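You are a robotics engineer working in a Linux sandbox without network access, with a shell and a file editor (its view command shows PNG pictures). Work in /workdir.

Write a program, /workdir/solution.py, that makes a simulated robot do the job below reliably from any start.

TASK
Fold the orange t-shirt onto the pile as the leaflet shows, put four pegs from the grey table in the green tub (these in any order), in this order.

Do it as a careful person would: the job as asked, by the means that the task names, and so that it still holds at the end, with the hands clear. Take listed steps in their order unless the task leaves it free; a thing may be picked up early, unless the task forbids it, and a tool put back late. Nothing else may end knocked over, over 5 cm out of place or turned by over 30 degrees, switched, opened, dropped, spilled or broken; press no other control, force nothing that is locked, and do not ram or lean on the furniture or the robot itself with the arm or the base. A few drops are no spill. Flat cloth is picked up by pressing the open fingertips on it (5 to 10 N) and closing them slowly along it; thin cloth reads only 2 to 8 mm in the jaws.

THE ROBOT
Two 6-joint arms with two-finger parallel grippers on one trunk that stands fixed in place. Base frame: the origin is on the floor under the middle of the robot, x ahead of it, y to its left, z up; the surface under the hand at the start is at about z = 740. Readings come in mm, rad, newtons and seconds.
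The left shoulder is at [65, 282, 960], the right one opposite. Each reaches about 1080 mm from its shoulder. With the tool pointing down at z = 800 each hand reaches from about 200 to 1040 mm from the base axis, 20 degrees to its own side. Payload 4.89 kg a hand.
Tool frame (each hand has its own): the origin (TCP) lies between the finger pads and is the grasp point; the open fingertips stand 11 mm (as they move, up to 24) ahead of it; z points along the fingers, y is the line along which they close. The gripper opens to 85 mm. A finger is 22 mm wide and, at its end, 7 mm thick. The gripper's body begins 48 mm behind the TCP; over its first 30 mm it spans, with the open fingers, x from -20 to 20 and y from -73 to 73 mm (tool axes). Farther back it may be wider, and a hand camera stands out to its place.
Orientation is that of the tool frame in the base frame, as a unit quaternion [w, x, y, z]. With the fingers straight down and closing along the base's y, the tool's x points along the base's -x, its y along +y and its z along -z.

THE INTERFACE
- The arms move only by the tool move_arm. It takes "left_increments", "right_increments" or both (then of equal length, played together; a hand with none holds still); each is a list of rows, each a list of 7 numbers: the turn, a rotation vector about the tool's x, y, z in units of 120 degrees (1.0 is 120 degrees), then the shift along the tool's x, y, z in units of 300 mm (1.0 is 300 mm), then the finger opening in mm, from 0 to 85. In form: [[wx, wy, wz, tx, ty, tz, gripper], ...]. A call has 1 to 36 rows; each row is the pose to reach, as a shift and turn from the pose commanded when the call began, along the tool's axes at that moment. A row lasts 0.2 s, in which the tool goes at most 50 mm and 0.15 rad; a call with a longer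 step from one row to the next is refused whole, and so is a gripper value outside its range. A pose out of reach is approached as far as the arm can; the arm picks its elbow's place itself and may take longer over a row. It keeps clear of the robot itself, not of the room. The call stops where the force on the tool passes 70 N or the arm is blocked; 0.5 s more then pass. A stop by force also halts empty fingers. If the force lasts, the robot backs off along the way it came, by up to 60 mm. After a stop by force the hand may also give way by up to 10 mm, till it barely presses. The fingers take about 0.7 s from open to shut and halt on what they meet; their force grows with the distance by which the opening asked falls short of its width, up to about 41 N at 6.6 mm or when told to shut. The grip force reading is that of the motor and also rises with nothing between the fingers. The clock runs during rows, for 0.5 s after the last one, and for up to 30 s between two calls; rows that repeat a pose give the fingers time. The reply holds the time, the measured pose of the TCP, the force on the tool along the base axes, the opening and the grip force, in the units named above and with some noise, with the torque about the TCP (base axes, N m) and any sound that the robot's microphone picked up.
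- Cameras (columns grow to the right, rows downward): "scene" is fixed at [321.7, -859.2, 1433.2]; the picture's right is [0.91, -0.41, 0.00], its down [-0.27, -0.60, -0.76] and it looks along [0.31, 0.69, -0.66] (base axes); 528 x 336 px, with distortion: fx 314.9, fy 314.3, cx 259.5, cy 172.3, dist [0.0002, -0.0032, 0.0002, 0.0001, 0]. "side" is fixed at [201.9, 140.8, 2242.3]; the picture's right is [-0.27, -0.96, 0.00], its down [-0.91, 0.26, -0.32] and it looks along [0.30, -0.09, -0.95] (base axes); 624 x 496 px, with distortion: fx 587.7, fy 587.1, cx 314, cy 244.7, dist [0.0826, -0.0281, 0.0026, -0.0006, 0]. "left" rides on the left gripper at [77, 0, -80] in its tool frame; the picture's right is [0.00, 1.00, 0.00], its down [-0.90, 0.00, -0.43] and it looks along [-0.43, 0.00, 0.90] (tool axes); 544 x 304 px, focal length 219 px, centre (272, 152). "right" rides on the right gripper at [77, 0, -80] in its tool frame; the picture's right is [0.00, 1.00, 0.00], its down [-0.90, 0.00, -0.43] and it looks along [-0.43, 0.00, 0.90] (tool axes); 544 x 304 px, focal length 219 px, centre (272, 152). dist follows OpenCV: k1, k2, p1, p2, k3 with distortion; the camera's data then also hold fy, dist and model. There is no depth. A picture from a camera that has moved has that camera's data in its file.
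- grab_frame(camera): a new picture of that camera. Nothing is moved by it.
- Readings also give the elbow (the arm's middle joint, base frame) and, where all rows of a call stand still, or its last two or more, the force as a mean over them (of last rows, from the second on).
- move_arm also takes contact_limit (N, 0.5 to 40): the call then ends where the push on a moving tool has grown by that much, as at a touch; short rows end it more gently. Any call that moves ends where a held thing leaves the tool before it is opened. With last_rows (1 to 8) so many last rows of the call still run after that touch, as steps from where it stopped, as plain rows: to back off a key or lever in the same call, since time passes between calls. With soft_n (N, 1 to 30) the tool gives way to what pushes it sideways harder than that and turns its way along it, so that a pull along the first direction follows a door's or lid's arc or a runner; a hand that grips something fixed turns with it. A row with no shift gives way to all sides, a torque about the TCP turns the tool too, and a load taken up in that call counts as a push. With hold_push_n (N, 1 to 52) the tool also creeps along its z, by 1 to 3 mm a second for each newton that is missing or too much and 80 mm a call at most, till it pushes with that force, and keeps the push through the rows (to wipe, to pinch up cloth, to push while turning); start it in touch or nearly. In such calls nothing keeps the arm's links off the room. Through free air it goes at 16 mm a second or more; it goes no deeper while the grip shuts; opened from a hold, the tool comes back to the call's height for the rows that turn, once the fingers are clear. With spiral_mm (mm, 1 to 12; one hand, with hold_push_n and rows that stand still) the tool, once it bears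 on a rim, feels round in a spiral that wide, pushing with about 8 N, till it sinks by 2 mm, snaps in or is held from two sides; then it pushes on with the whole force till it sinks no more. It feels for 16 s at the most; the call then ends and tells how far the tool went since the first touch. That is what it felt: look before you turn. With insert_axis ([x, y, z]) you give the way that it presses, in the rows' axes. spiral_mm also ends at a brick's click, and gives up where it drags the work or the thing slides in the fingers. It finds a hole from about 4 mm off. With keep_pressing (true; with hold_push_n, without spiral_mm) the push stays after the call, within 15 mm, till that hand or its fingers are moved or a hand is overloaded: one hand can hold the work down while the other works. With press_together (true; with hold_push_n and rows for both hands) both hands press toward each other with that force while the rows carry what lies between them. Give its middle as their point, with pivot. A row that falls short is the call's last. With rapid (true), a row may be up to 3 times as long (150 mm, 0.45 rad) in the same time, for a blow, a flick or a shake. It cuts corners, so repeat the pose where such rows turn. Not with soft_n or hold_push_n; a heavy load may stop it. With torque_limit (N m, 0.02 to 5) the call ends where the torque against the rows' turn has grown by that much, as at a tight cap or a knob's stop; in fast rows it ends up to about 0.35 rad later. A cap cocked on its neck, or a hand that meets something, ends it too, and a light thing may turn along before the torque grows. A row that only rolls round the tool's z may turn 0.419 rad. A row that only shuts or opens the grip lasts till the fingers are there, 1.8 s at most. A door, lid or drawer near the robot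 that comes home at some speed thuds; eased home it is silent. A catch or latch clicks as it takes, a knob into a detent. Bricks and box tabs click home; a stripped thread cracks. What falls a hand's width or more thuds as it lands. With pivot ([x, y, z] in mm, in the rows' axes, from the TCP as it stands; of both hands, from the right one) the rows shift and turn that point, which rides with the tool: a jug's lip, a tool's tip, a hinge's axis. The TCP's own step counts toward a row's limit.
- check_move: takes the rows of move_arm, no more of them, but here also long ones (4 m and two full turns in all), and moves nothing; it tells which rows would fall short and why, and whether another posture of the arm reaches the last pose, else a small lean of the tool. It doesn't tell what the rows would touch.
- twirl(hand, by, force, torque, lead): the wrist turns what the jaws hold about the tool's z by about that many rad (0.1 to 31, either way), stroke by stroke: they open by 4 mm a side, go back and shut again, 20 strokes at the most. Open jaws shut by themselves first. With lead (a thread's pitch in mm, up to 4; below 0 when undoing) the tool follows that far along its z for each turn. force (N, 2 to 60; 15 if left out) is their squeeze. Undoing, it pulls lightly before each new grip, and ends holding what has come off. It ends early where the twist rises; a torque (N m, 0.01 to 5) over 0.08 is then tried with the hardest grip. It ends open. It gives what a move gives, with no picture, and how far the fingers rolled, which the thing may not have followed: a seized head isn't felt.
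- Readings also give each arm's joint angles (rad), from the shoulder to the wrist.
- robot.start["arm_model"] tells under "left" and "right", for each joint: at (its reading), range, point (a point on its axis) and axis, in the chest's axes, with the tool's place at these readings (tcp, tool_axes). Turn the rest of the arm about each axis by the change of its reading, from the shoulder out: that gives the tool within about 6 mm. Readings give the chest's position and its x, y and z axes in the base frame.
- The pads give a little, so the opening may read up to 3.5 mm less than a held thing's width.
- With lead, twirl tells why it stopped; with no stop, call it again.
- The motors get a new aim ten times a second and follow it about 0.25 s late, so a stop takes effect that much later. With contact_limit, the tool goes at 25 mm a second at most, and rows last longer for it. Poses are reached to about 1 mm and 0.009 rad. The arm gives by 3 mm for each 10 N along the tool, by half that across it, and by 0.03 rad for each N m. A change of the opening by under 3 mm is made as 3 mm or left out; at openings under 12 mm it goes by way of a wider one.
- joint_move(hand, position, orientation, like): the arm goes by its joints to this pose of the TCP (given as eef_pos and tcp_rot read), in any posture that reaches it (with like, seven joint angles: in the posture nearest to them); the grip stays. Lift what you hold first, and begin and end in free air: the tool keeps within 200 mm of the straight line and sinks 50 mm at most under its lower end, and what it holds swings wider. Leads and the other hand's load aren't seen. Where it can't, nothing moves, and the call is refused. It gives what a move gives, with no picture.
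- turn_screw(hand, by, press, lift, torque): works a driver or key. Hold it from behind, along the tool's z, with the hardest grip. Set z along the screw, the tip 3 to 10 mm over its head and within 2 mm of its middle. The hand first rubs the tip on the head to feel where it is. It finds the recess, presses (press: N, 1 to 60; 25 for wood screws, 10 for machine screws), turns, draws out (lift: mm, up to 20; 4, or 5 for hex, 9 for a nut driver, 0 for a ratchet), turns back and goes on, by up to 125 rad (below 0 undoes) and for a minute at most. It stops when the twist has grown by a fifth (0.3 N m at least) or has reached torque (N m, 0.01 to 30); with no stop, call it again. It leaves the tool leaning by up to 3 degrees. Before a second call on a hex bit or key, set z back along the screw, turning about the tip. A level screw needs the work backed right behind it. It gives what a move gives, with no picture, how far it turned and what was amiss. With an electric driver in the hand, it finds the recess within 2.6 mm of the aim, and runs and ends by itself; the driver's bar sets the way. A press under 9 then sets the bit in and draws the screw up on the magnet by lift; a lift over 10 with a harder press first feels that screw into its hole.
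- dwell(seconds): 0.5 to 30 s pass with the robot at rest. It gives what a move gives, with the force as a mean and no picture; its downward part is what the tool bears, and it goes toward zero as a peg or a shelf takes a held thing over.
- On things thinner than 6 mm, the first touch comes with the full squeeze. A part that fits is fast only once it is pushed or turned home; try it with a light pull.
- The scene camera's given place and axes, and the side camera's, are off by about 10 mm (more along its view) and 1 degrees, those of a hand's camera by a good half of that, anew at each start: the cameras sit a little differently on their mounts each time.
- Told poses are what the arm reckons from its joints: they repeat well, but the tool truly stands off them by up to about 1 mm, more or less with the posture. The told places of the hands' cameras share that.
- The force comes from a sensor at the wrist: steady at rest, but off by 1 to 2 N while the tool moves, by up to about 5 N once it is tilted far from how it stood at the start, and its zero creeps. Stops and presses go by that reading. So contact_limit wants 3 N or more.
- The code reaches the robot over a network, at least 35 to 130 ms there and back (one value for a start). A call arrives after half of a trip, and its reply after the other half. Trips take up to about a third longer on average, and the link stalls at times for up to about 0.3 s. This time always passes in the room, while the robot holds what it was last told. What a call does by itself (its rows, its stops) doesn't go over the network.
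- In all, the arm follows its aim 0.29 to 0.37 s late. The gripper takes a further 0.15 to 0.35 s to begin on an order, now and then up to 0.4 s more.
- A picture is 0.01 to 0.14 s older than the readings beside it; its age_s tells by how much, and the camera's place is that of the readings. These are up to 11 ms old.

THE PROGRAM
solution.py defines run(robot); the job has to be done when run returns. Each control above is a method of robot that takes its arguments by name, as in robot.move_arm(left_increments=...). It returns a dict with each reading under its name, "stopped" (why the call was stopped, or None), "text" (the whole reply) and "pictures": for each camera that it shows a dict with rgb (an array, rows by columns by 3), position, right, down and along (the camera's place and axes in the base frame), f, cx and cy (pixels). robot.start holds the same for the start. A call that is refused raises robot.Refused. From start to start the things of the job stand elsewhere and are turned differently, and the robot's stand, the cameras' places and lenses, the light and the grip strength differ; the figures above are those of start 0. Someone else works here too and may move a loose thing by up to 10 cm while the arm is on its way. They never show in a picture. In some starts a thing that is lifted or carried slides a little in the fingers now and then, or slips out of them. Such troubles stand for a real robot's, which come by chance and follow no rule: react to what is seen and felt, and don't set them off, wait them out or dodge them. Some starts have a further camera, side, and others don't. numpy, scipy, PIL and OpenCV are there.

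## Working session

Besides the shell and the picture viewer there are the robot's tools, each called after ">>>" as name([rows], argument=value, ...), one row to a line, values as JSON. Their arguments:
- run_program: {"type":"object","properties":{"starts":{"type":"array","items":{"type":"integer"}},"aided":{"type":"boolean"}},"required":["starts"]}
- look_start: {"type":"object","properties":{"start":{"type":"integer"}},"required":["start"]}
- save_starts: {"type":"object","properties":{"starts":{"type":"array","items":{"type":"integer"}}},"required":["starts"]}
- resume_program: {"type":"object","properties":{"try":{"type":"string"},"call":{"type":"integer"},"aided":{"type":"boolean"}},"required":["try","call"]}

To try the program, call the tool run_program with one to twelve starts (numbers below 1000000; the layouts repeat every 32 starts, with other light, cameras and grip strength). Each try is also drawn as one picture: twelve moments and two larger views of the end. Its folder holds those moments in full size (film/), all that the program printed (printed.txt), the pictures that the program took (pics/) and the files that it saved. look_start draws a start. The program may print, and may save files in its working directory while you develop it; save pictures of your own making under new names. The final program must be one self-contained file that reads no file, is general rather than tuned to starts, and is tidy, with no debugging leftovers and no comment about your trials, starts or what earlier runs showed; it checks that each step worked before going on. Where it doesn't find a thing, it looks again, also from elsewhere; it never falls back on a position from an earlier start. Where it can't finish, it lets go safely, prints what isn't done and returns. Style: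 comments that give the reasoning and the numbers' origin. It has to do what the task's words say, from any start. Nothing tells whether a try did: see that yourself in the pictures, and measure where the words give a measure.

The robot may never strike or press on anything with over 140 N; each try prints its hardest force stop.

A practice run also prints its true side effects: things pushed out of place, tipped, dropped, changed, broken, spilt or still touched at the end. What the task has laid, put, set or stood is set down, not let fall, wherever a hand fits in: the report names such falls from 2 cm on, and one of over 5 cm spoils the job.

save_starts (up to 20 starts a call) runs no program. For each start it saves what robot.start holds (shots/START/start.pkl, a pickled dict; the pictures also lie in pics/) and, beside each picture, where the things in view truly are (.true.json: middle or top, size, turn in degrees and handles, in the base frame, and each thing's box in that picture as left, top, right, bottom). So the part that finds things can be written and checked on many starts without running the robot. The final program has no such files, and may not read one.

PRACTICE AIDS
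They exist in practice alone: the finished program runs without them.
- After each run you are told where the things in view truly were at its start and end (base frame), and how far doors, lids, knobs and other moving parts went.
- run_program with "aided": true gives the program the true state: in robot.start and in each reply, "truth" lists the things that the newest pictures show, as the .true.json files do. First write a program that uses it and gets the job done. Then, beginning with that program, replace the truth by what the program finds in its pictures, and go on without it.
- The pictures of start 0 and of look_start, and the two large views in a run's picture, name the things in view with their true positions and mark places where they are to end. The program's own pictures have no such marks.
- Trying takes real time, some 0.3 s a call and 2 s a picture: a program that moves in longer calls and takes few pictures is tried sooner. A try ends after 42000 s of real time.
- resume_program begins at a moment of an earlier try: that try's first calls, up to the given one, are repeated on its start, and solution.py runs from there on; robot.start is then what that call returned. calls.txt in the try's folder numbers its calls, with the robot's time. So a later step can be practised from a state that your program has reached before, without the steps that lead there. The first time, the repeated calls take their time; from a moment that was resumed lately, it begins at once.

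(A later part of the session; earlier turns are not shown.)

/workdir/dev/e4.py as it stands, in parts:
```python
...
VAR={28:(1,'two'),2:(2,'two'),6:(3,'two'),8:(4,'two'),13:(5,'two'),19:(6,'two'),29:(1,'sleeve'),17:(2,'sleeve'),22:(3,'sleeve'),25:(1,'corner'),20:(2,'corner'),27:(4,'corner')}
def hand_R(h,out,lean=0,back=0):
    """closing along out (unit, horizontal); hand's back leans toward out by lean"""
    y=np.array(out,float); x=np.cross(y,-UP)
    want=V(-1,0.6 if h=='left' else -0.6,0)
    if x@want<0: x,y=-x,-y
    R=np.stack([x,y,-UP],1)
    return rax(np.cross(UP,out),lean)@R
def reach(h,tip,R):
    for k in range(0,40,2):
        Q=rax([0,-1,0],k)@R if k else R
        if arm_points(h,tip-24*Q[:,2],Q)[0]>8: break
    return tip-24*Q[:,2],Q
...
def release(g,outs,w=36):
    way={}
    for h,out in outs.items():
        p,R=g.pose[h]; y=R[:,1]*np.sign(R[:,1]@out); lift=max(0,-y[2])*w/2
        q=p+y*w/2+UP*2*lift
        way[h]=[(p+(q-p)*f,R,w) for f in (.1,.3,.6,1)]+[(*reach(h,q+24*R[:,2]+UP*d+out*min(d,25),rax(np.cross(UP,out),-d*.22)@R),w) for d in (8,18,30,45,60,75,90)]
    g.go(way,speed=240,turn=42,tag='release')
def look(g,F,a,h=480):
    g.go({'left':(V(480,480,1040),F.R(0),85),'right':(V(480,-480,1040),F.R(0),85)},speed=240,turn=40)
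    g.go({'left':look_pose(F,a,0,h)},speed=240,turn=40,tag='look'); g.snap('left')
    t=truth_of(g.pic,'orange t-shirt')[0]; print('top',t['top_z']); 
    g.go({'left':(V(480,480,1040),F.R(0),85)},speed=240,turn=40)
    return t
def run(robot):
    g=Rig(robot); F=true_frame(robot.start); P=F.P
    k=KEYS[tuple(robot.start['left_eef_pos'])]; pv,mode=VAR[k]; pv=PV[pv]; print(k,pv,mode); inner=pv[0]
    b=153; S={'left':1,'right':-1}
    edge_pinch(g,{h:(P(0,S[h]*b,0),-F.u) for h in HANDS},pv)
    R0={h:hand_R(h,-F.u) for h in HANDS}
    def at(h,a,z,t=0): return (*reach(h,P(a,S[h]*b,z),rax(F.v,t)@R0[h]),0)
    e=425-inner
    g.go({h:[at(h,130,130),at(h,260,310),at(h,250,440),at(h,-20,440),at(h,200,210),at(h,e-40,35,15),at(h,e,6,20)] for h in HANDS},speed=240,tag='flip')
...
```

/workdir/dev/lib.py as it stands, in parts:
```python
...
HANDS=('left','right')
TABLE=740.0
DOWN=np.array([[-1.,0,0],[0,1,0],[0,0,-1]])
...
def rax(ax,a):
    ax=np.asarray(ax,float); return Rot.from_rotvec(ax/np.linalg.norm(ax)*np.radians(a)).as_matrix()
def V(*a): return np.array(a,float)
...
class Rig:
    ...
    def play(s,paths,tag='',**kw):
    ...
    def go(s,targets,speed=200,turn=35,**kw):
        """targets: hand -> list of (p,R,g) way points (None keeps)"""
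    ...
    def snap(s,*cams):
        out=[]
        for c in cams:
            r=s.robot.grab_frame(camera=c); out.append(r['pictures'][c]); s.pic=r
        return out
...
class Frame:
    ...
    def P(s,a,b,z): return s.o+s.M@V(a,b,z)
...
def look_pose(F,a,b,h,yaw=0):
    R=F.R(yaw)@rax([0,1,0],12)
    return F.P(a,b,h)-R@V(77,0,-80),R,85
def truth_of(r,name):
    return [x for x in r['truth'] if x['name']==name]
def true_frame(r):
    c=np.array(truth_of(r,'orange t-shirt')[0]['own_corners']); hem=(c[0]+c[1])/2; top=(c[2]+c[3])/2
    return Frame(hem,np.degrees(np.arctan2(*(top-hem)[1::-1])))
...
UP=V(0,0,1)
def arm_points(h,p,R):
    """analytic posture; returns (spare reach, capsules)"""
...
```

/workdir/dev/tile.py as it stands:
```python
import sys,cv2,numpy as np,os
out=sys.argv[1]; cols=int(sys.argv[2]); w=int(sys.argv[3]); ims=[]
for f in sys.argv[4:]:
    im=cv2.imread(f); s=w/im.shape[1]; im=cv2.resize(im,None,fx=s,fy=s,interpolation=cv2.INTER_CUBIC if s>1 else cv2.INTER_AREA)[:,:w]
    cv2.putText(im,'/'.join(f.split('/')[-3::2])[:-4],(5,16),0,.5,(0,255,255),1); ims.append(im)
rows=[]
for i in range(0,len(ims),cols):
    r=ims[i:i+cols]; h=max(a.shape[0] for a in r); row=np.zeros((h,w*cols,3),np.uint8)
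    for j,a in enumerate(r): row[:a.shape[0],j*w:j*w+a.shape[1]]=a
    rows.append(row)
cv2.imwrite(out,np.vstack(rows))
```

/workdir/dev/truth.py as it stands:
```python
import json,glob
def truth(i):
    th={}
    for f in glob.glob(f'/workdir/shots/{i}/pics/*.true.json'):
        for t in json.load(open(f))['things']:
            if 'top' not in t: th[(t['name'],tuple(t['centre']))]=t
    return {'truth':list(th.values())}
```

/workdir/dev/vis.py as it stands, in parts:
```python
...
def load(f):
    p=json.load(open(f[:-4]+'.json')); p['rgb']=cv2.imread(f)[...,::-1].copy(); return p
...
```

View /tmp/b.png

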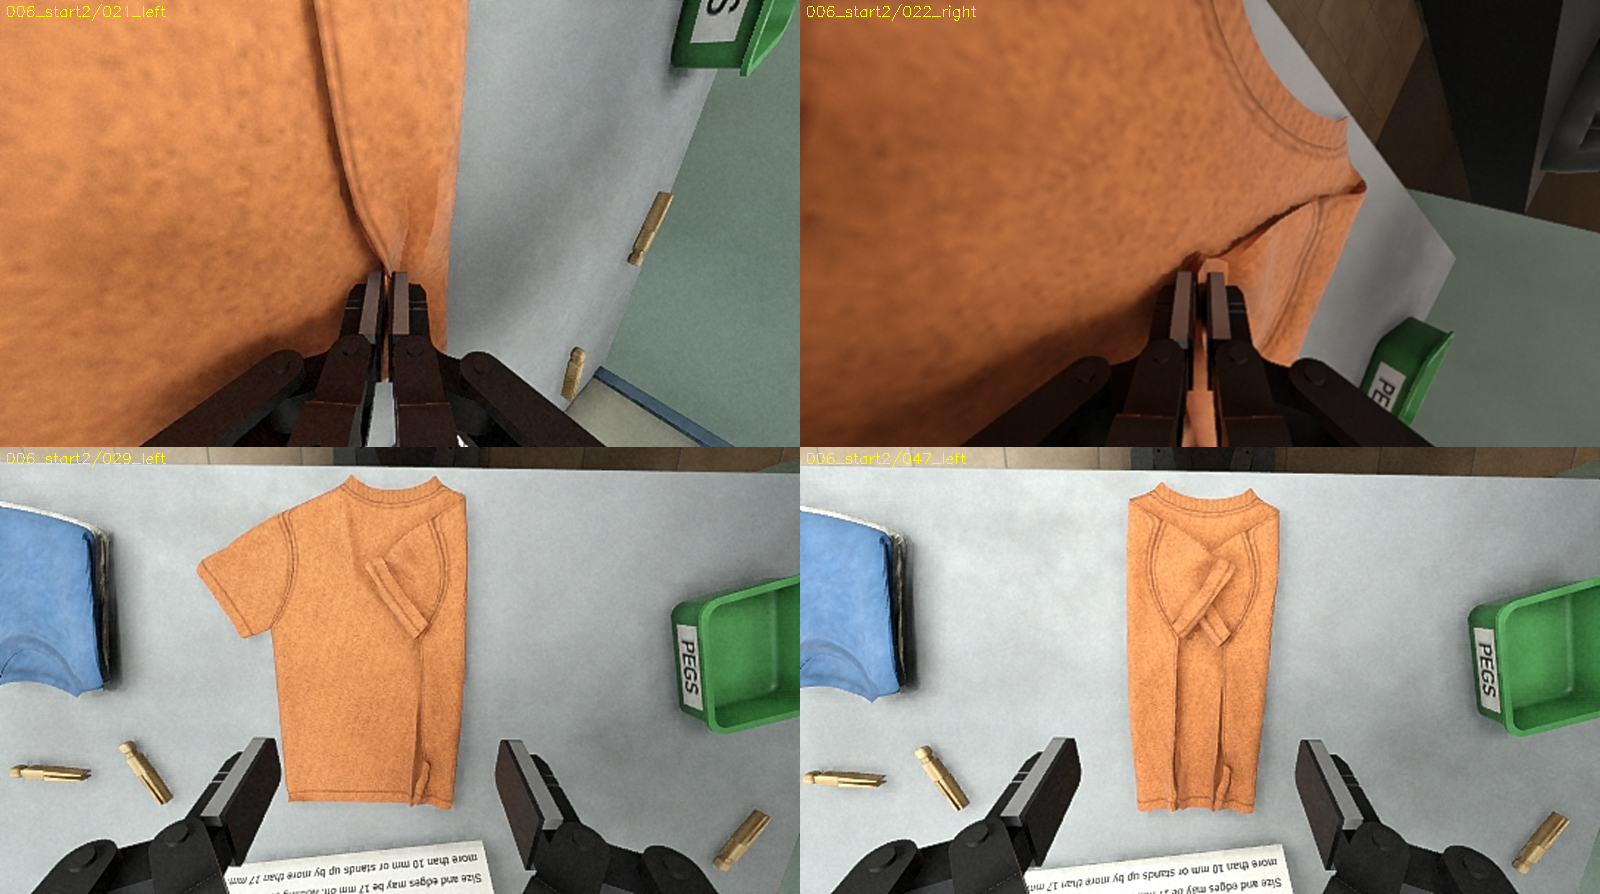

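```bash
cd /workdir; python3 - <<'E'
import sys; sys.path.insert(0,'dev')
from truth import truth
for t in truth(2)['truth']:
    if 'shirt' in t['name'] or 'pile' in t['name'] or 'fold' in t['name']: print(t)
import numpy as np
print([ (round(t['centre'][2],1)) for i in range(32) for t in truth(i)['truth'] if t['name']=='orange t-shirt'])
E
```

```text
{'name': 'orange t-shirt', 'centre': [513.0, -2.0, 742.0], 'corners': [[628.0, -254.0, 743.0], [627.0, 250.0, 743.0], [281.0, 164.0, 742.0], [282.0, -169.0, 742.0]], 'top_z': 748.0, 'own_corners': [[281.0, 164.0, 742.0], [282.0, -169.0, 742.0], [628.0, -254.0, 743.0], [627.0, 250.0, 743.0]], 'lies_open': 1.0, 'neck': [716.0, -2.0, 742.0], 'box': [0, 0, 187, 124]}
{'name': 'folded t-shirt', 'centre': [420.0, -458.0, 771.0], 'size': [189.0, 229.0, 21.0], 'yaw': -99.0, 'tilt': 0, 'foot_top_z': [761.0, 782.0]}
{'name': 'folded t-shirt', 'centre': [417.0, -472.0, 750.0], 'size': [189.0, 229.0, 21.0], 'yaw': -102.0, 'tilt': 0, 'foot_top_z': [738.0, 762.0]}
[742.0, 742.0, 742.0, 742.0, 742.0, 742.0, 742.0, 742.0, 742.0, 742.0, 742.0, 742.0, 742.0, 742.0, 742.0, 742.0, 742.0, 742.0, 742.0, 742.0, 742.0, 742.0, 742.0, 742.0, 742.0, 742.0, 742.0, 742.0, 742.0, 742.0, 742.0, 742.0]
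```

```bash
cd /workdir; python3 - <<'E'
s=open('dev/e4.py').read()
a=s.index('def hand_R'); b=s.index('def run(robot)')
open('dev/lib2.py','w').write(s[a:b]+'''
def ext(w): return 11+57.15*(np.sqrt(1-((w/2-5.5)/57.15)**2)-.762)
def scoop(g,spots,inner,w,lean,force=7,hover=50):
    way={}; shut={}; sn,cs=np.sin(np.radians(lean)),np.cos(np.radians(lean))
    def pose(h,x,z):
        e,out=spots[h]; c=e-out*inner+out*x/2*cs; c[2]=TABLE+(x/2+7)*sn+z
        p,R=reach(h,c,hand_R(h,out,lean)); return p+(24-ext(x))*R[:,2],R,x
    g.go({h:[pose(h,w,z) for z in (hover,9,1)] for h in spots},speed=230,turn=40,tag='approach')
    return g.play({h:[pose(h,x,1) for x in [w,w,*np.linspace(w,0,9)[1:],0,0]] for h in spots},hold_push_n=force,tag='pinch')
''')
E
cat > dev/e5.py <<'E'
PILE=(420,-458,-9)
def run(robot):
    g=Rig(robot); g.snap('side'); t=truth_of(g.pic,'orange t-shirt')[0]
    c=np.array(t['own_corners']); n=np.array(t['neck']); d=(c[0]+c[1])/2-n; L=np.hypot(d[0],d[1])
    G=Frame(n,np.degrees(np.arctan2(d[1],d[0]))); P=G.P; print(t)
    S={'left':1,'right':-1}; b=68
    g.go({h:(*reach(h,P(L,S[h]*b,120),hand_R(h,G.u)),40) for h in HANDS},speed=240,turn=40)
    scoop(g,{h:(P(L,S[h]*b,0),G.u) for h in HANDS},28,34,5)
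    ai=L-28; ae=2*214-ai+10; way={h:[] for h in HANDS}
    for f in np.linspace(0,1,13)[1:]:
        th=np.pi*f
        for h in HANDS: way[h].append((*reach(h,P((ai+ae)/2+(ai-ae)/2*np.cos(th),S[h]*b,2+.7*(ai-ae)/2*np.sin(th)+16*f),hand_R(h,G.u,-35*f)),0))
    g.go(way,speed=220,turn=42,tag='fold'); g.snap('left')
    release(g,{h:-G.u for h in HANDS})
    t=look(g,G,110,300); g.snap('scene'); print(t)
    h='right'; A=214
    g.go({h:(*reach(h,P(A,0,120),hand_R(h,G.u)),45)},speed=240,turn=40)
    scoop(g,{h:(P(A,0,0),G.u)},36,45,15,hover=60); g.snap(h)
    Q=Frame(PILE[:2],PILE[2]); top=42
    def at(F,a,z,lean): return (*reach(h,F.P(a,0,z),hand_R(h,F.u,lean)),0)
    g.go({h:[at(G,170,40,15),at(G,130,130,8),at(G,60,200,0),at(G,40,280,0)]},speed=200,tag='lift'); g.snap(h,'scene')
    g.go({h:[at(Q,150,280,0),at(Q,150,top+195,0),at(Q,60,top+130,-15),at(Q,-40,top+55,-40),at(Q,-85,top+14,-55)]},speed=200,tag='lay'); g.snap(h,'scene')
    release(g,{h:-Q.u},w=40)
    g.go({h:look_pose(Q,0,0,330)},speed=240,turn=40); g.snap(h,'scene','side'); print(truth_of(g.pic,'orange t-shirt'))
E
cat dev/lib.py dev/lib2.py dev/e5.py > solution.py; python3 -c "import solution"
```

```text
(no output)
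```

>>> resume_program(try="006_start2", call=36, aided=true)

```text
start 2: the program ran to its end; ended at 123 s after 27 calls; force stops 0; side effects: none; picture: runs/007_start2/film.png
truly, at the start (base frame, mm): orange t-shirt middle [513.0, -2.0, 742.0], its own corners (two of the hem, then the upper outer ends) [[281.0, 164.0, 742.0], [282.0, -169.0, 742.0], [628.0, -254.0, 743.0], [627.0, 250.0, 743.0]], the middle of its top edge [716.0, -2.0, 742.0], 100% lying open; peg middle [659.0, -370.0, 748.0], turned 27.0 degrees; peg middle [754.0, 523.0, 748.0], turned 157.0 degrees; peg middle [942.0, 390.0, 748.0], turned 10.0 degrees; peg middle [663.0, -514.0, 748.0], turned 87.0 degrees; green tub middle [461.0, 428.0, 767.0], turned 17.0 degrees; folded t-shirt middle [420.0, -458.0, 771.0], turned -99.0 degrees; folded t-shirt middle [417.0, -472.0, 750.0], turned -102.0 degrees
truly, at the end (base frame, mm): orange t-shirt middle [482.0, -466.0, 799.0], its own corners (two of the hem, then the upper outer ends) [[548.0, -399.0, 756.0], [531.0, -546.0, 771.0], [515.0, -441.0, 782.0], [535.0, -497.0, 789.0]], the middle of its top edge [546.0, -493.0, 742.0], 24% lying open; peg middle [659.0, -370.0, 748.0], turned 27.0 degrees; green tub top [461.0, 428.0, 743.0], turned 17.0 degrees; peg middle [754.0, 523.0, 748.0], turned 157.0 degrees; peg middle [942.0, 390.0, 748.0], turned 10.0 degrees; peg middle [663.0, -514.0, 748.0], turned 87.0 degrees; folded t-shirt middle [420.0, -458.0, 771.0], turned -99.0 degrees; folded t-shirt middle [417.0, -472.0, 750.0], turned -102.0 degrees; green tub middle [461.0, 428.0, 767.0], turned 17.0 degrees
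{'name': 'orange t-shirt', 'centre': [478.0, 0.0, 748.0], 'corners': [[707.0, -88.0, 746.0], [705.0, 83.0, 752.0], [293.0, 93.0, 747.0], [284.0, -86.0, 747.0]], 'top_z': 778.0, 'own_corners': [[691.0, 31.0, 766.0], [697.0, -29.0, 761.0], [351.0, 33.0, 756.0], [359.0, -23.0, 751.0]], 'lies_open': 0.53, 'neck': [281.0, 4.0, 742.0]}
[pinch] t=85.9 real=79.2 l:[669.8  70.6 767.5] F[1.  1.6 7.6] w4.4 g30.8 r:[669.9 -66.5 768.5] F[ 2.  -0.2  6.7] w3.2 g9.7 
top 788.0
{'name': 'orange t-shirt', 'centre': [394.0, 4.0, 754.0], 'corners': [[487.0, -90.0, 756.0], [485.0, 97.0, 752.0], [287.0, 93.0, 747.0], [282.0, -88.0, 746.0]], 'top_z': 788.0, 'own_corners': [[300.0, 37.0, 758.0], [297.0, -44.0, 757.0], [346.0, 35.0, 753.0], [355.0, -22.0, 749.0]], 'lies_open': 0.28, 'neck': [276.0, 3.0, 742.0]}
[pinch] t=110.0 real=97.4 r:[463.9   2.6 766. ] F[ 1.2 -0.7  6.8] w6.0 g5.6 
[lay] t=118.1 real=122.9 r:[ 416.1 -457.8  891.1] F[-0.2 -0.7  0. ] w5.6 g4.1 
    ["right hand out of reach, approached as far as the arm can: row 22 (row 22: the arm would meet the robot's body; short by 31.0 mm and 0.105 rad)"]
[release] t=119.6 real=22.9 r:[ 412.5 -457.3  893.1] F[-0.5 -0.7 -0.2] w39.6 g0.0 
    ["right hand out of reach, approached as far as the arm can: row 3 (row 3: the arm would meet the robot's body; short by 8.0 mm and 0.0 rad)"]
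[{'name': 'orange t-shirt', 'centre': [482.0, -466.0, 799.0], 'corners': [[600.0, -506.0, 759.0], [540.0, -372.0, 774.0], [404.0, -373.0, 799.0], [382.0, -535.0, 797.0]], 'top_z': 843.0, 'own_corners': [[548.0, -399.0, 756.0], [531.0, -546.0, 771.0], [515.0, -441.0, 782.0], [535.0, -497.0, 789.0]], 'lies_open': 0.24, 'neck': [546.0, -493.0, 742.0]}]
```

```bash
cd /workdir; ls runs/007_start2/pics/*.png; python3 dev/tile.py /tmp/b.png 3 620 $(ls runs/007_start2/pics/*.png | grep -v 000_ | grep -v side)
```

```text
runs/007_start2/pics/050_side.png
runs/007_start2/pics/057_left.png
runs/007_start2/pics/062_left.png
runs/007_start2/pics/065_scene.png
runs/007_start2/pics/070_right.png
runs/007_start2/pics/072_right.png
runs/007_start2/pics/073_scene.png
runs/007_start2/pics/075_right.png
runs/007_start2/pics/076_scene.png
runs/007_start2/pics/079_right.png
runs/007_start2/pics/080_scene.png
runs/007_start2/pics/081_side.png
```

View /tmp/b.png

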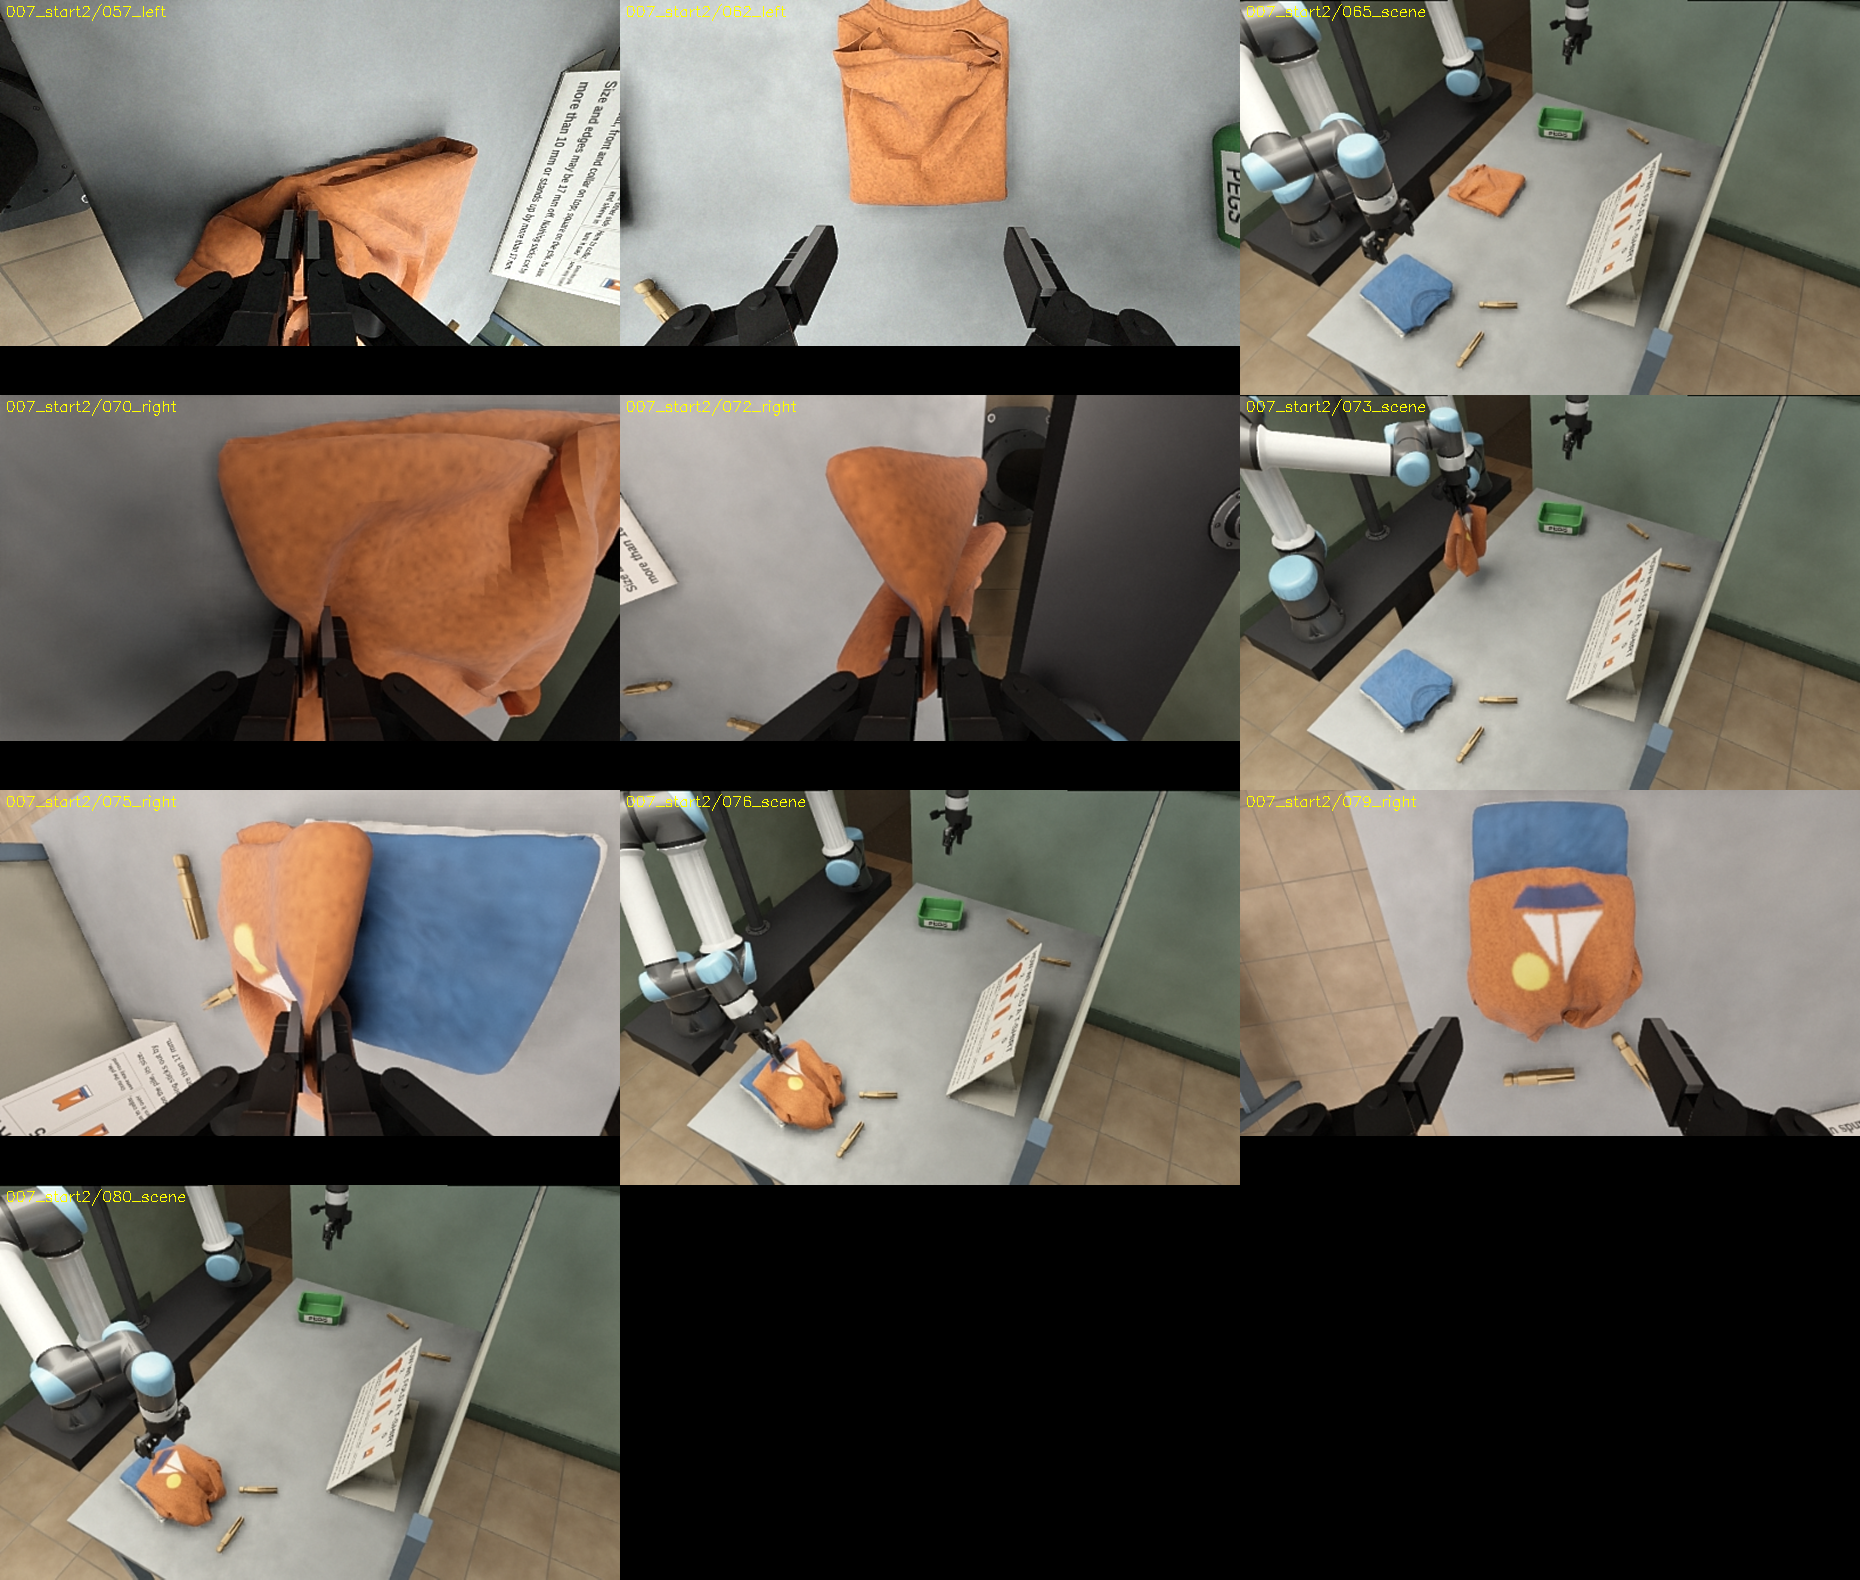

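```bash
cd /workdir; cat > /tmp/r.py <<'E'
import sys; sys.path.insert(0,'dev')
from lib import *
from truth import truth
import lib
for i in range(32):
    T=truth(i); F=true_frame(T); p=max(truth_of(T,'folded t-shirt'),key=lambda t:t['centre'][2]); Q=Frame(p['centre'],p['yaw']+90)
    out=[]
    for (u,z) in ((130,240),(60,180),(-30,110),(-95,55)):
        tip=Q.P(u,70,z); d=V(60,420,0)-tip; d[2]=0; d/=np.linalg.norm(d); best=None
        for k in range(0,91,5):
            R=rax(np.cross(UP,d),k)@DOWN
            sp=arm_points('left',tip-24*R[:,2],R)[0]
            if sp>5: best=k; break
        out.append(best if best is not None else f'x{max(arm_points("left",tip-24*(rax(np.cross(UP,d),k)@DOWN)[:,2],rax(np.cross(UP,d),k)@DOWN)[0] for k in range(0,91,5)):.0f}')
    loc=F.M.T@(Q.o-F.o)
    pegs=[np.round((Q.M.T@(V(*t['centre'])-Q.o))[:2]).astype(int).tolist() for t in truth_of(T,'peg')]
    pegs=sorted({(round(a/5)*5,round(b/5)*5) for a,b in pegs if abs(a)<420 and abs(b)<380})
    print(i,np.round(F.o[:2]),round(F.yaw),'pile',Q.o[:2],Q.yaw,'rel',np.round(loc[:2]),'lean',out,pegs)
E
python3 /tmp/r.py
```

```text
0 [416. -45.] 2 pile [ 559. -394.] 17.0 rel [ 130. -354.] lean [15, 5, 0, 0] [(-205, -25)]
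1 [ 290. -142.] 3 pile [ 422. -546.] 9.0 rel [ 111. -410.] lean [30, 20, 15, 10] [(290, 15)]
2 [282.  -2.] 0 pile [ 420. -458.] -9.0 rel [ 138. -456.] lean [20, 10, 0, 0] [(220, 125), (250, -15)]
3 [413.  -7.] 3 pile [ 578. -411.] -2.0 rel [ 144. -412.] lean [30, 15, 0, 0] [(275, 0), (275, 80)]
4 [440. -42.] 3 pile [ 638. -449.] 2.0 rel [ 177. -417.] lean [45, 30, 15, 5] [(70, -180), (250, 150)]
5 [458. -42.] 3 pile [ 613. -444.] 25.0 rel [ 135. -409.] lean [25, 20, 10, 10] [(195, -230), (305, -140)]
6 [232. -56.] 3 pile [ 418. -466.] 8.0 rel [ 167. -417.] lean [15, 5, 0, 0] [(380, -5)]
7 [440. -42.] 3 pile [ 582. -411.] 9.0 rel [ 123. -376.] lean [25, 15, 0, 0] [(330, -45), (350, -215)]
8 [372. -16.] 3 pile [ 536. -444.] -8.0 rel [ 142. -435.] lean [35, 20, 5, 0] [(305, -20), (380, 150)]
9 [440.   8.] 3 pile [ 593. -340.] 3.0 rel [ 135. -355.] lean [20, 5, 0, 0] [(170, 10), (375, -20)]
10 [440. -42.] 3 pile [ 585. -415.] -10.0 rel [ 125. -380.] lean [35, 20, 5, 0] [(355, 165)]
11 [ 240. -242.] 3 pile [ 376. -688.] -12.0 rel [ 111. -453.] lean ['x-49', 'x-11', 45, 35] [(285, -60), (400, -25)]
12 [390.   8.] 3 pile [ 553. -353.] 3.0 rel [ 144. -369.] lean [15, 0, 0, 0] [(230, 70), (310, -85)]
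13 [340.   8.] 3 pile [ 534. -349.] 5.0 rel [ 175. -367.] lean [10, 0, 0, 0] [(190, -140)]
14 [420. -22.] 6 pile [ 519. -429.] 11.0 rel [  57. -416.] lean [20, 10, 0, 0] [(285, -25), (395, 0)]
15 [456. -10.] 1 pile [ 553. -340.] 2.0 rel [  93. -331.] lean [15, 0, 0, 0] [(265, -85), (365, -170)]
16 [447.  73.] 4 pile [ 662. -306.] 22.0 rel [ 188. -393.] lean [15, 5, 0, 0] [(-180, -160), (145, -245)]
17 [390. -42.] 3 pile [ 548. -411.] 4.0 rel [ 139. -377.] lean [20, 10, 0, 0] [(105, -185), (375, -75)]
18 [440.   8.] 3 pile [ 678. -406.] 16.0 rel [ 216. -426.] lean [35, 25, 15, 5] [(150, -225)]
19 [372.  18.] 2 pile [ 568. -348.] 5.0 rel [ 180. -374.] lean [15, 5, 0, 0] [(-70, -205), (385, -195)]
20 [373.  53.] 3 pile [ 531. -287.] 10.0 rel [ 138. -349.] lean [0, 0, 0, 0] [(-85, -205), (375, -185)]
21 [505.  34.] 2 pile [ 616. -357.] 4.0 rel [  94. -395.] lean [25, 10, 0, 0] [(200, -120), (305, -100)]
22 [400.  -6.] -2 pile [ 535. -427.] 16.0 rel [ 152. -415.] lean [15, 10, 0, 0] [(-20, -195), (215, -85)]
23 [490.  58.] 3 pile [ 647. -308.] 5.0 rel [ 138. -374.] lean [20, 5, 0, 0] [(-55, -195), (285, -185)]Traceback (most recent call last):
  File "/tmp/r.py", line 6, in <module>
    T=truth(i); F=true_frame(T); p=max(truth_of(T,'folded t-shirt'),key=lambda t:t['centre'][2]); Q=Frame(p['centre'],p['yaw']+90)
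                                   ~~~^^^^^^^^^^^^^^^^^^^^^^^^^^^^^^^^^^^^^^^^^^^^^^^^^^^^^^^^^^
ValueError: max() iterable argument is empty
```

```bash
cd /workdir; python3 - <<'E'
import sys; sys.path.insert(0,'dev')
from truth import truth
for i in range(24,32): print(i,[(t['name'],t['centre'],t.get('size'),t.get('yaw')) for t in truth(i)['truth'] if 'shirt' in t['name'] and 'orange' not in t['name'] or 'pile' in t['name']])
E
sed -i 's/for i in range(32):/for i in range(25,32):/' /tmp/r.py; python3 /tmp/r.py
```

```text
24 []
25 [('folded t-shirt', [479.0, -364.0, 771.0], [189.0, 229.0, 21.0], -78.0), ('folded t-shirt', [482.0, -366.0, 750.0], [189.0, 229.0, 21.0], -81.0)]
26 [('folded t-shirt', [690.0, -465.0, 771.0], [189.0, 229.0, 21.0], -106.0), ('folded t-shirt', [686.0, -472.0, 750.0], [189.0, 229.0, 21.0], -109.0)]
27 [('folded t-shirt', [517.0, -350.0, 771.0], [189.0, 229.0, 21.0], -77.0), ('folded t-shirt', [520.0, -352.0, 750.0], [189.0, 229.0, 21.0], -80.0)]
28 [('folded t-shirt', [521.0, -309.0, 771.0], [189.0, 229.0, 21.0], -98.0), ('folded t-shirt', [518.0, -323.0, 750.0], [189.0, 229.0, 21.0], -101.0)]
29 [('folded t-shirt', [569.0, -429.0, 771.0], [189.0, 229.0, 21.0], -83.0), ('folded t-shirt', [571.0, -433.0, 750.0], [189.0, 229.0, 21.0], -85.0)]
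30 [('folded t-shirt', [598.0, -363.0, 771.0], [189.0, 229.0, 21.0], -93.0), ('folded t-shirt', [596.0, -374.0, 750.0], [189.0, 229.0, 21.0], -95.0)]
31 [('folded t-shirt', [685.0, -439.0, 771.0], [189.0, 229.0, 21.0], -114.0), ('folded t-shirt', [679.0, -441.0, 750.0], [189.0, 229.0, 21.0], -116.0)]
25 [288. 100.] 0 pile [ 479. -364.] 12.0 rel [ 190. -465.] lean [0, 0, 0, 0] [(45, -200), (320, 65)]
26 [425. -35.] 1 pile [ 690. -465.] -16.0 rel [ 257. -435.] lean ['x-41', 55, 25, 15] [(190, 165), (310, -20)]
27 [391.  34.] 3 pile [ 517. -350.] 13.0 rel [ 104. -391.] lean [5, 0, 0, 0] [(10, -195), (260, -160)]
28 [390.  58.] 3 pile [ 521. -309.] -8.0 rel [ 112. -373.] lean [10, 0, 0, 0] [(205, 115), (325, 160)]
29 [340. -42.] 3 pile [ 569. -429.] 7.0 rel [ 209. -398.] lean [25, 15, 5, 0] [(335, -15)]
30 [410.  16.] 3 pile [ 598. -363.] -3.0 rel [ 168. -387.] lean [25, 10, 0, 0] [(-40, -195), (395, 35)]
31 [459. -45.] 5 pile [ 685. -439.] -24.0 rel [ 192. -412.] lean ['x-35', 50, 25, 10] [(150, 165), (265, 100)]
```

```bash
cd /workdir; ls shots/24/pics; python3 dev/tile.py /tmp/b.png 2 700 shots/24/pics/000_scene.png shots/24/pics/000_side.png; python3 - <<'E'
import json,glob
for f in glob.glob('shots/24/pics/*.true.json'): print(f,[(t['name'],t.get('centre')) for t in json.load(open(f))['things']])
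E
```

```text
000_left.json
000_left.png
000_left.true.json
000_right.json
000_right.png
000_right.true.json
000_scene.json
000_scene.png
000_scene.true.json
000_side.json
000_side.png
000_side.true.json
shots/24/pics/000_side.true.json [('orange t-shirt', [711.0, 131.0, 742.0]), ('peg', [953.0, -351.0, 748.0]), ('green tub', None), ('peg', [897.0, 520.0, 748.0]), ('peg', [1072.0, -309.0, 748.0]), ('peg', [848.0, 648.0, 748.0]), ('green tub', [688.0, 474.0, 767.0])]
shots/24/pics/000_scene.true.json [('orange t-shirt', [711.0, 131.0, 742.0]), ('peg', [953.0, -351.0, 748.0]), ('green tub', None), ('peg', [897.0, 520.0, 748.0]), ('peg', [1072.0, -309.0, 748.0]), ('peg', [848.0, 648.0, 748.0]), ('green tub', [688.0, 474.0, 767.0])]
shots/24/pics/000_right.true.json [('orange t-shirt', [711.0, 131.0, 742.0]), ('peg', [953.0, -351.0, 748.0]), ('green tub', None), ('peg', [897.0, 520.0, 748.0]), ('peg', [1072.0, -309.0, 748.0]), ('peg', [848.0, 648.0, 748.0]), ('green tub', [688.0, 474.0, 767.0])]
shots/24/pics/000_left.true.json [('orange t-shirt', [711.0, 131.0, 742.0]), ('peg', [953.0, -351.0, 748.0]), ('green tub', None), ('peg', [897.0, 520.0, 748.0]), ('peg', [1072.0, -309.0, 748.0]), ('peg', [848.0, 648.0, 748.0]), ('green tub', [688.0, 474.0, 767.0])]
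```

View /tmp/b.png

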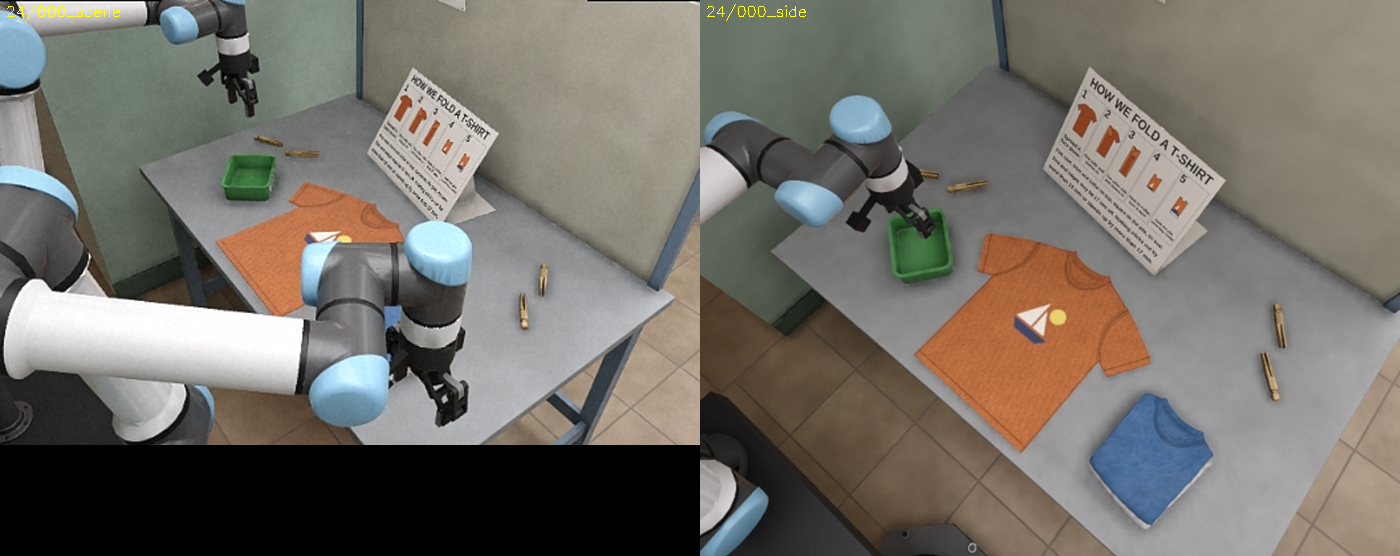

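```bash
cd /workdir; cat >> dev/lib2.py <<'E'
def reach(h,tip,R):
    d=V(60,420 if h=='left' else -420,0)-tip; d[2]=0
    for k in range(0,70,2):
        Q=rax(np.cross(UP,d),k)@R if k else R
        if arm_points(h,tip-24*Q[:,2],Q)[0]>8: break
    return tip-24*Q[:,2],Q
def wipe_off(g,outs,w=26,run=38,dz=0):
    way={}
    for h,out in outs.items():
        p,R=g.pose[h]; y=R[:,1]*np.sign(R[:,1]@out); tip=p+24*R[:,2]; lean=np.degrees(np.arcsin(max(0,-y[2])))
        def at(x,l,d,z):
            Q=rax(np.cross(UP,out),l-lean)@R; yy=Q[:,1]*np.sign(Q[:,1]@out)
            return tip+out*d+UP*z+yy*x/2+UP*max(0,-yy[2])*x*.7-24*Q[:,2],Q,w
        way[h]=[at(w*f,lean,0,0) for f in (.1,.3,.6,1)]+[at(w,max(0,lean-8*k),run*k/5,dz) for k in range(1,6)]
        way[h]+=[at(w,0,run+d,z) for d,z in ((6,10),(12,40),(12,80))]
    g.go(way,speed=240,turn=42,tag='release')
E
cat > dev/e6.py <<'E'
PILE=(420,-458,-9)
def run(robot):
    g=Rig(robot); g.snap('side'); t=truth_of(g.pic,'orange t-shirt')[0]
    c=np.array(t['own_corners']); n=np.array(t['neck']); d=(c[0]+c[1])/2-n; L=np.hypot(d[0],d[1])
    G=Frame(n,np.degrees(np.arctan2(d[1],d[0]))); P=G.P
    S={'left':1,'right':-1}; b=68
    g.go({h:(*reach(h,P(L,S[h]*b,120),hand_R(h,G.u)),40) for h in HANDS},speed=240,turn=40)
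    scoop(g,{h:(P(L,S[h]*b,0),G.u) for h in HANDS},28,34,5)
    ai=L-28; ae=2*216-ai+24; way={h:[] for h in HANDS}
    for f in np.linspace(0,1,13)[1:]:
        th=np.pi*f
        for h in HANDS: way[h].append((*reach(h,P((ai+ae)/2+(ai-ae)/2*np.cos(th),S[h]*b,2+.7*(ai-ae)/2*np.sin(th)+12*f),hand_R(h,G.u,-35*f)),0))
    g.go(way,speed=220,turn=42,tag='fold')
    wipe_off(g,{h:-G.u for h in HANDS}); g.snap('left')
    t=look(g,G,80,330); print(t)
    A=np.mean(sorted((V(*c)-G.o)@G.u for c in t['corners'])[2:])+4; b=70
    g.go({h:(*reach(h,P(A,S[h]*b,120),hand_R(h,G.u)),45) for h in HANDS},speed=240,turn=40)
    scoop(g,{h:(P(A,S[h]*b,0),G.u) for h in HANDS},30,42,12,hover=60); g.snap('right')
    Q=Frame(PILE[:2],PILE[2]); top=42
    def at(h,F,a,z,lean): return (*reach(h,F.P(a,S[h]*b,z),hand_R(h,F.u,lean)),0)
    g.go({h:[at(h,G,170,40,12),at(h,G,130,130,8),at(h,G,60,200,0),at(h,G,50,280,0)] for h in HANDS},speed=200,tag='lift'); g.snap('right','scene')
    g.go({h:[at(h,Q,165,280,0),at(h,Q,165,top+180,0),at(h,Q,60,top+125,0),at(h,Q,-40,top+55,0),at(h,Q,-88,top+12,0)] for h in HANDS},speed=200,tag='lay'); g.snap('right','left','scene')
    wipe_off(g,{h:-Q.u for h in HANDS},w=30,dz=2)
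    g.go({'left':(V(480,100,1040),G.R(0),85)},speed=240,turn=40)
    g.go({'right':look_pose(Q,0,0,330)},speed=240,turn=40); g.snap('right','scene'); print(truth_of(g.pic,'orange t-shirt'))
E
cat dev/lib.py dev/lib2.py dev/e6.py > solution.py; python3 -c "import solution"
```

```text
(no output)
```

>>> resume_program(try="006_start2", call=36, aided=true)

```text
start 2: the program ran to its end; ended at 128 s after 27 calls; force stops 0; side effects: none; picture: runs/008_start2/film.png
truly, at the start (base frame, mm): orange t-shirt middle [513.0, -2.0, 742.0], its own corners (two of the hem, then the upper outer ends) [[281.0, 164.0, 742.0], [282.0, -169.0, 742.0], [628.0, -254.0, 743.0], [627.0, 250.0, 743.0]], the middle of its top edge [716.0, -2.0, 742.0], 100% lying open; peg middle [659.0, -370.0, 748.0], turned 27.0 degrees; peg middle [754.0, 523.0, 748.0], turned 157.0 degrees; peg middle [942.0, 390.0, 748.0], turned 10.0 degrees; peg middle [663.0, -514.0, 748.0], turned 87.0 degrees; green tub middle [461.0, 428.0, 767.0], turned 17.0 degrees; folded t-shirt middle [420.0, -458.0, 771.0], turned -99.0 degrees; folded t-shirt middle [417.0, -472.0, 750.0], turned -102.0 degrees
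truly, at the end (base frame, mm): orange t-shirt middle [404.0, -453.0, 794.0], its own corners (two of the hem, then the upper outer ends) [[493.0, -389.0, 786.0], [471.0, -520.0, 784.0], [465.0, -437.0, 788.0], [450.0, -490.0, 795.0]], the middle of its top edge [528.0, -478.0, 783.0], 32% lying open; peg middle [659.0, -370.0, 748.0], turned 27.0 degrees; green tub top [461.0, 428.0, 743.0], turned 17.0 degrees; peg middle [754.0, 523.0, 748.0], turned 157.0 degrees; peg middle [942.0, 390.0, 748.0], turned 10.0 degrees; peg middle [663.0, -514.0, 748.0], turned 87.0 degrees; folded t-shirt middle [420.0, -458.0, 771.0], turned -99.0 degrees; folded t-shirt middle [417.0, -472.0, 750.0], turned -102.0 degrees; green tub middle [461.0, 428.0, 767.0], turned 17.0 degrees
[pinch] t=86.4 real=80.7 l:[670.   70.7 767.7] F[2.4 0.9 6.2] w4.0 g30.8 r:[669.3 -66.6 768.5] F[ 2.1 -0.3  7.3] w3.2 g10.6 
top 787.0
{'name': 'orange t-shirt', 'centre': [386.0, 4.0, 752.0], 'corners': [[481.0, -88.0, 751.0], [480.0, 100.0, 751.0], [268.0, 89.0, 748.0], [270.0, -91.0, 746.0]], 'top_z': 787.0, 'own_corners': [[297.0, 38.0, 759.0], [314.0, -51.0, 774.0], [332.0, 34.0, 755.0], [341.0, -23.0, 749.0]], 'lies_open': 0.3, 'neck': [261.0, -1.0, 742.0]}
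[pinch] t=110.1 real=97.7 l:[460.4  72.5 772.4] F[1.7 1.8 8.3] w6.8 g26.5 r:[459.4 -67.5 770.7] F[2.2 0.8 6.6] w8.0 g17.2 
[release] t=121.0 real=49.2 l:[ 315.1 -370.2  819.3] F[ 0.2 -0.3  0.5] w30.0 g0.5 r:[ 295.5 -509.2  821.6] F[ 0.6  0.1 -0.1] w29.6 g0.0 
    ["right hand out of reach, approached as far as the arm can: row 6 (row 6: the arm would meet the robot's body; short by 4.0 mm and 0.0 rad)"]
[{'name': 'orange t-shirt', 'centre': [404.0, -453.0, 794.0], 'corners': [[535.0, -388.0, 788.0], [320.0, -343.0, 801.0], [291.0, -525.0, 800.0], [499.0, -574.0, 785.0]], 'top_z': 813.0, 'own_corners': [[493.0, -389.0, 786.0], [471.0, -520.0, 784.0], [465.0, -437.0, 788.0], [450.0, -490.0, 795.0]], 'lies_open': 0.32, 'neck': [528.0, -478.0, 783.0]}]
```

```bash
cd /workdir; python3 dev/tile.py /tmp/b.png 3 620 $(ls runs/008_start2/pics/*.png | grep -v 000_ | grep -v side | head -9); python3 dev/tile.py /tmp/a.png 2 900 $(ls runs/008_start2/pics/*.png | tail -2)
```

```text
(no output)
```

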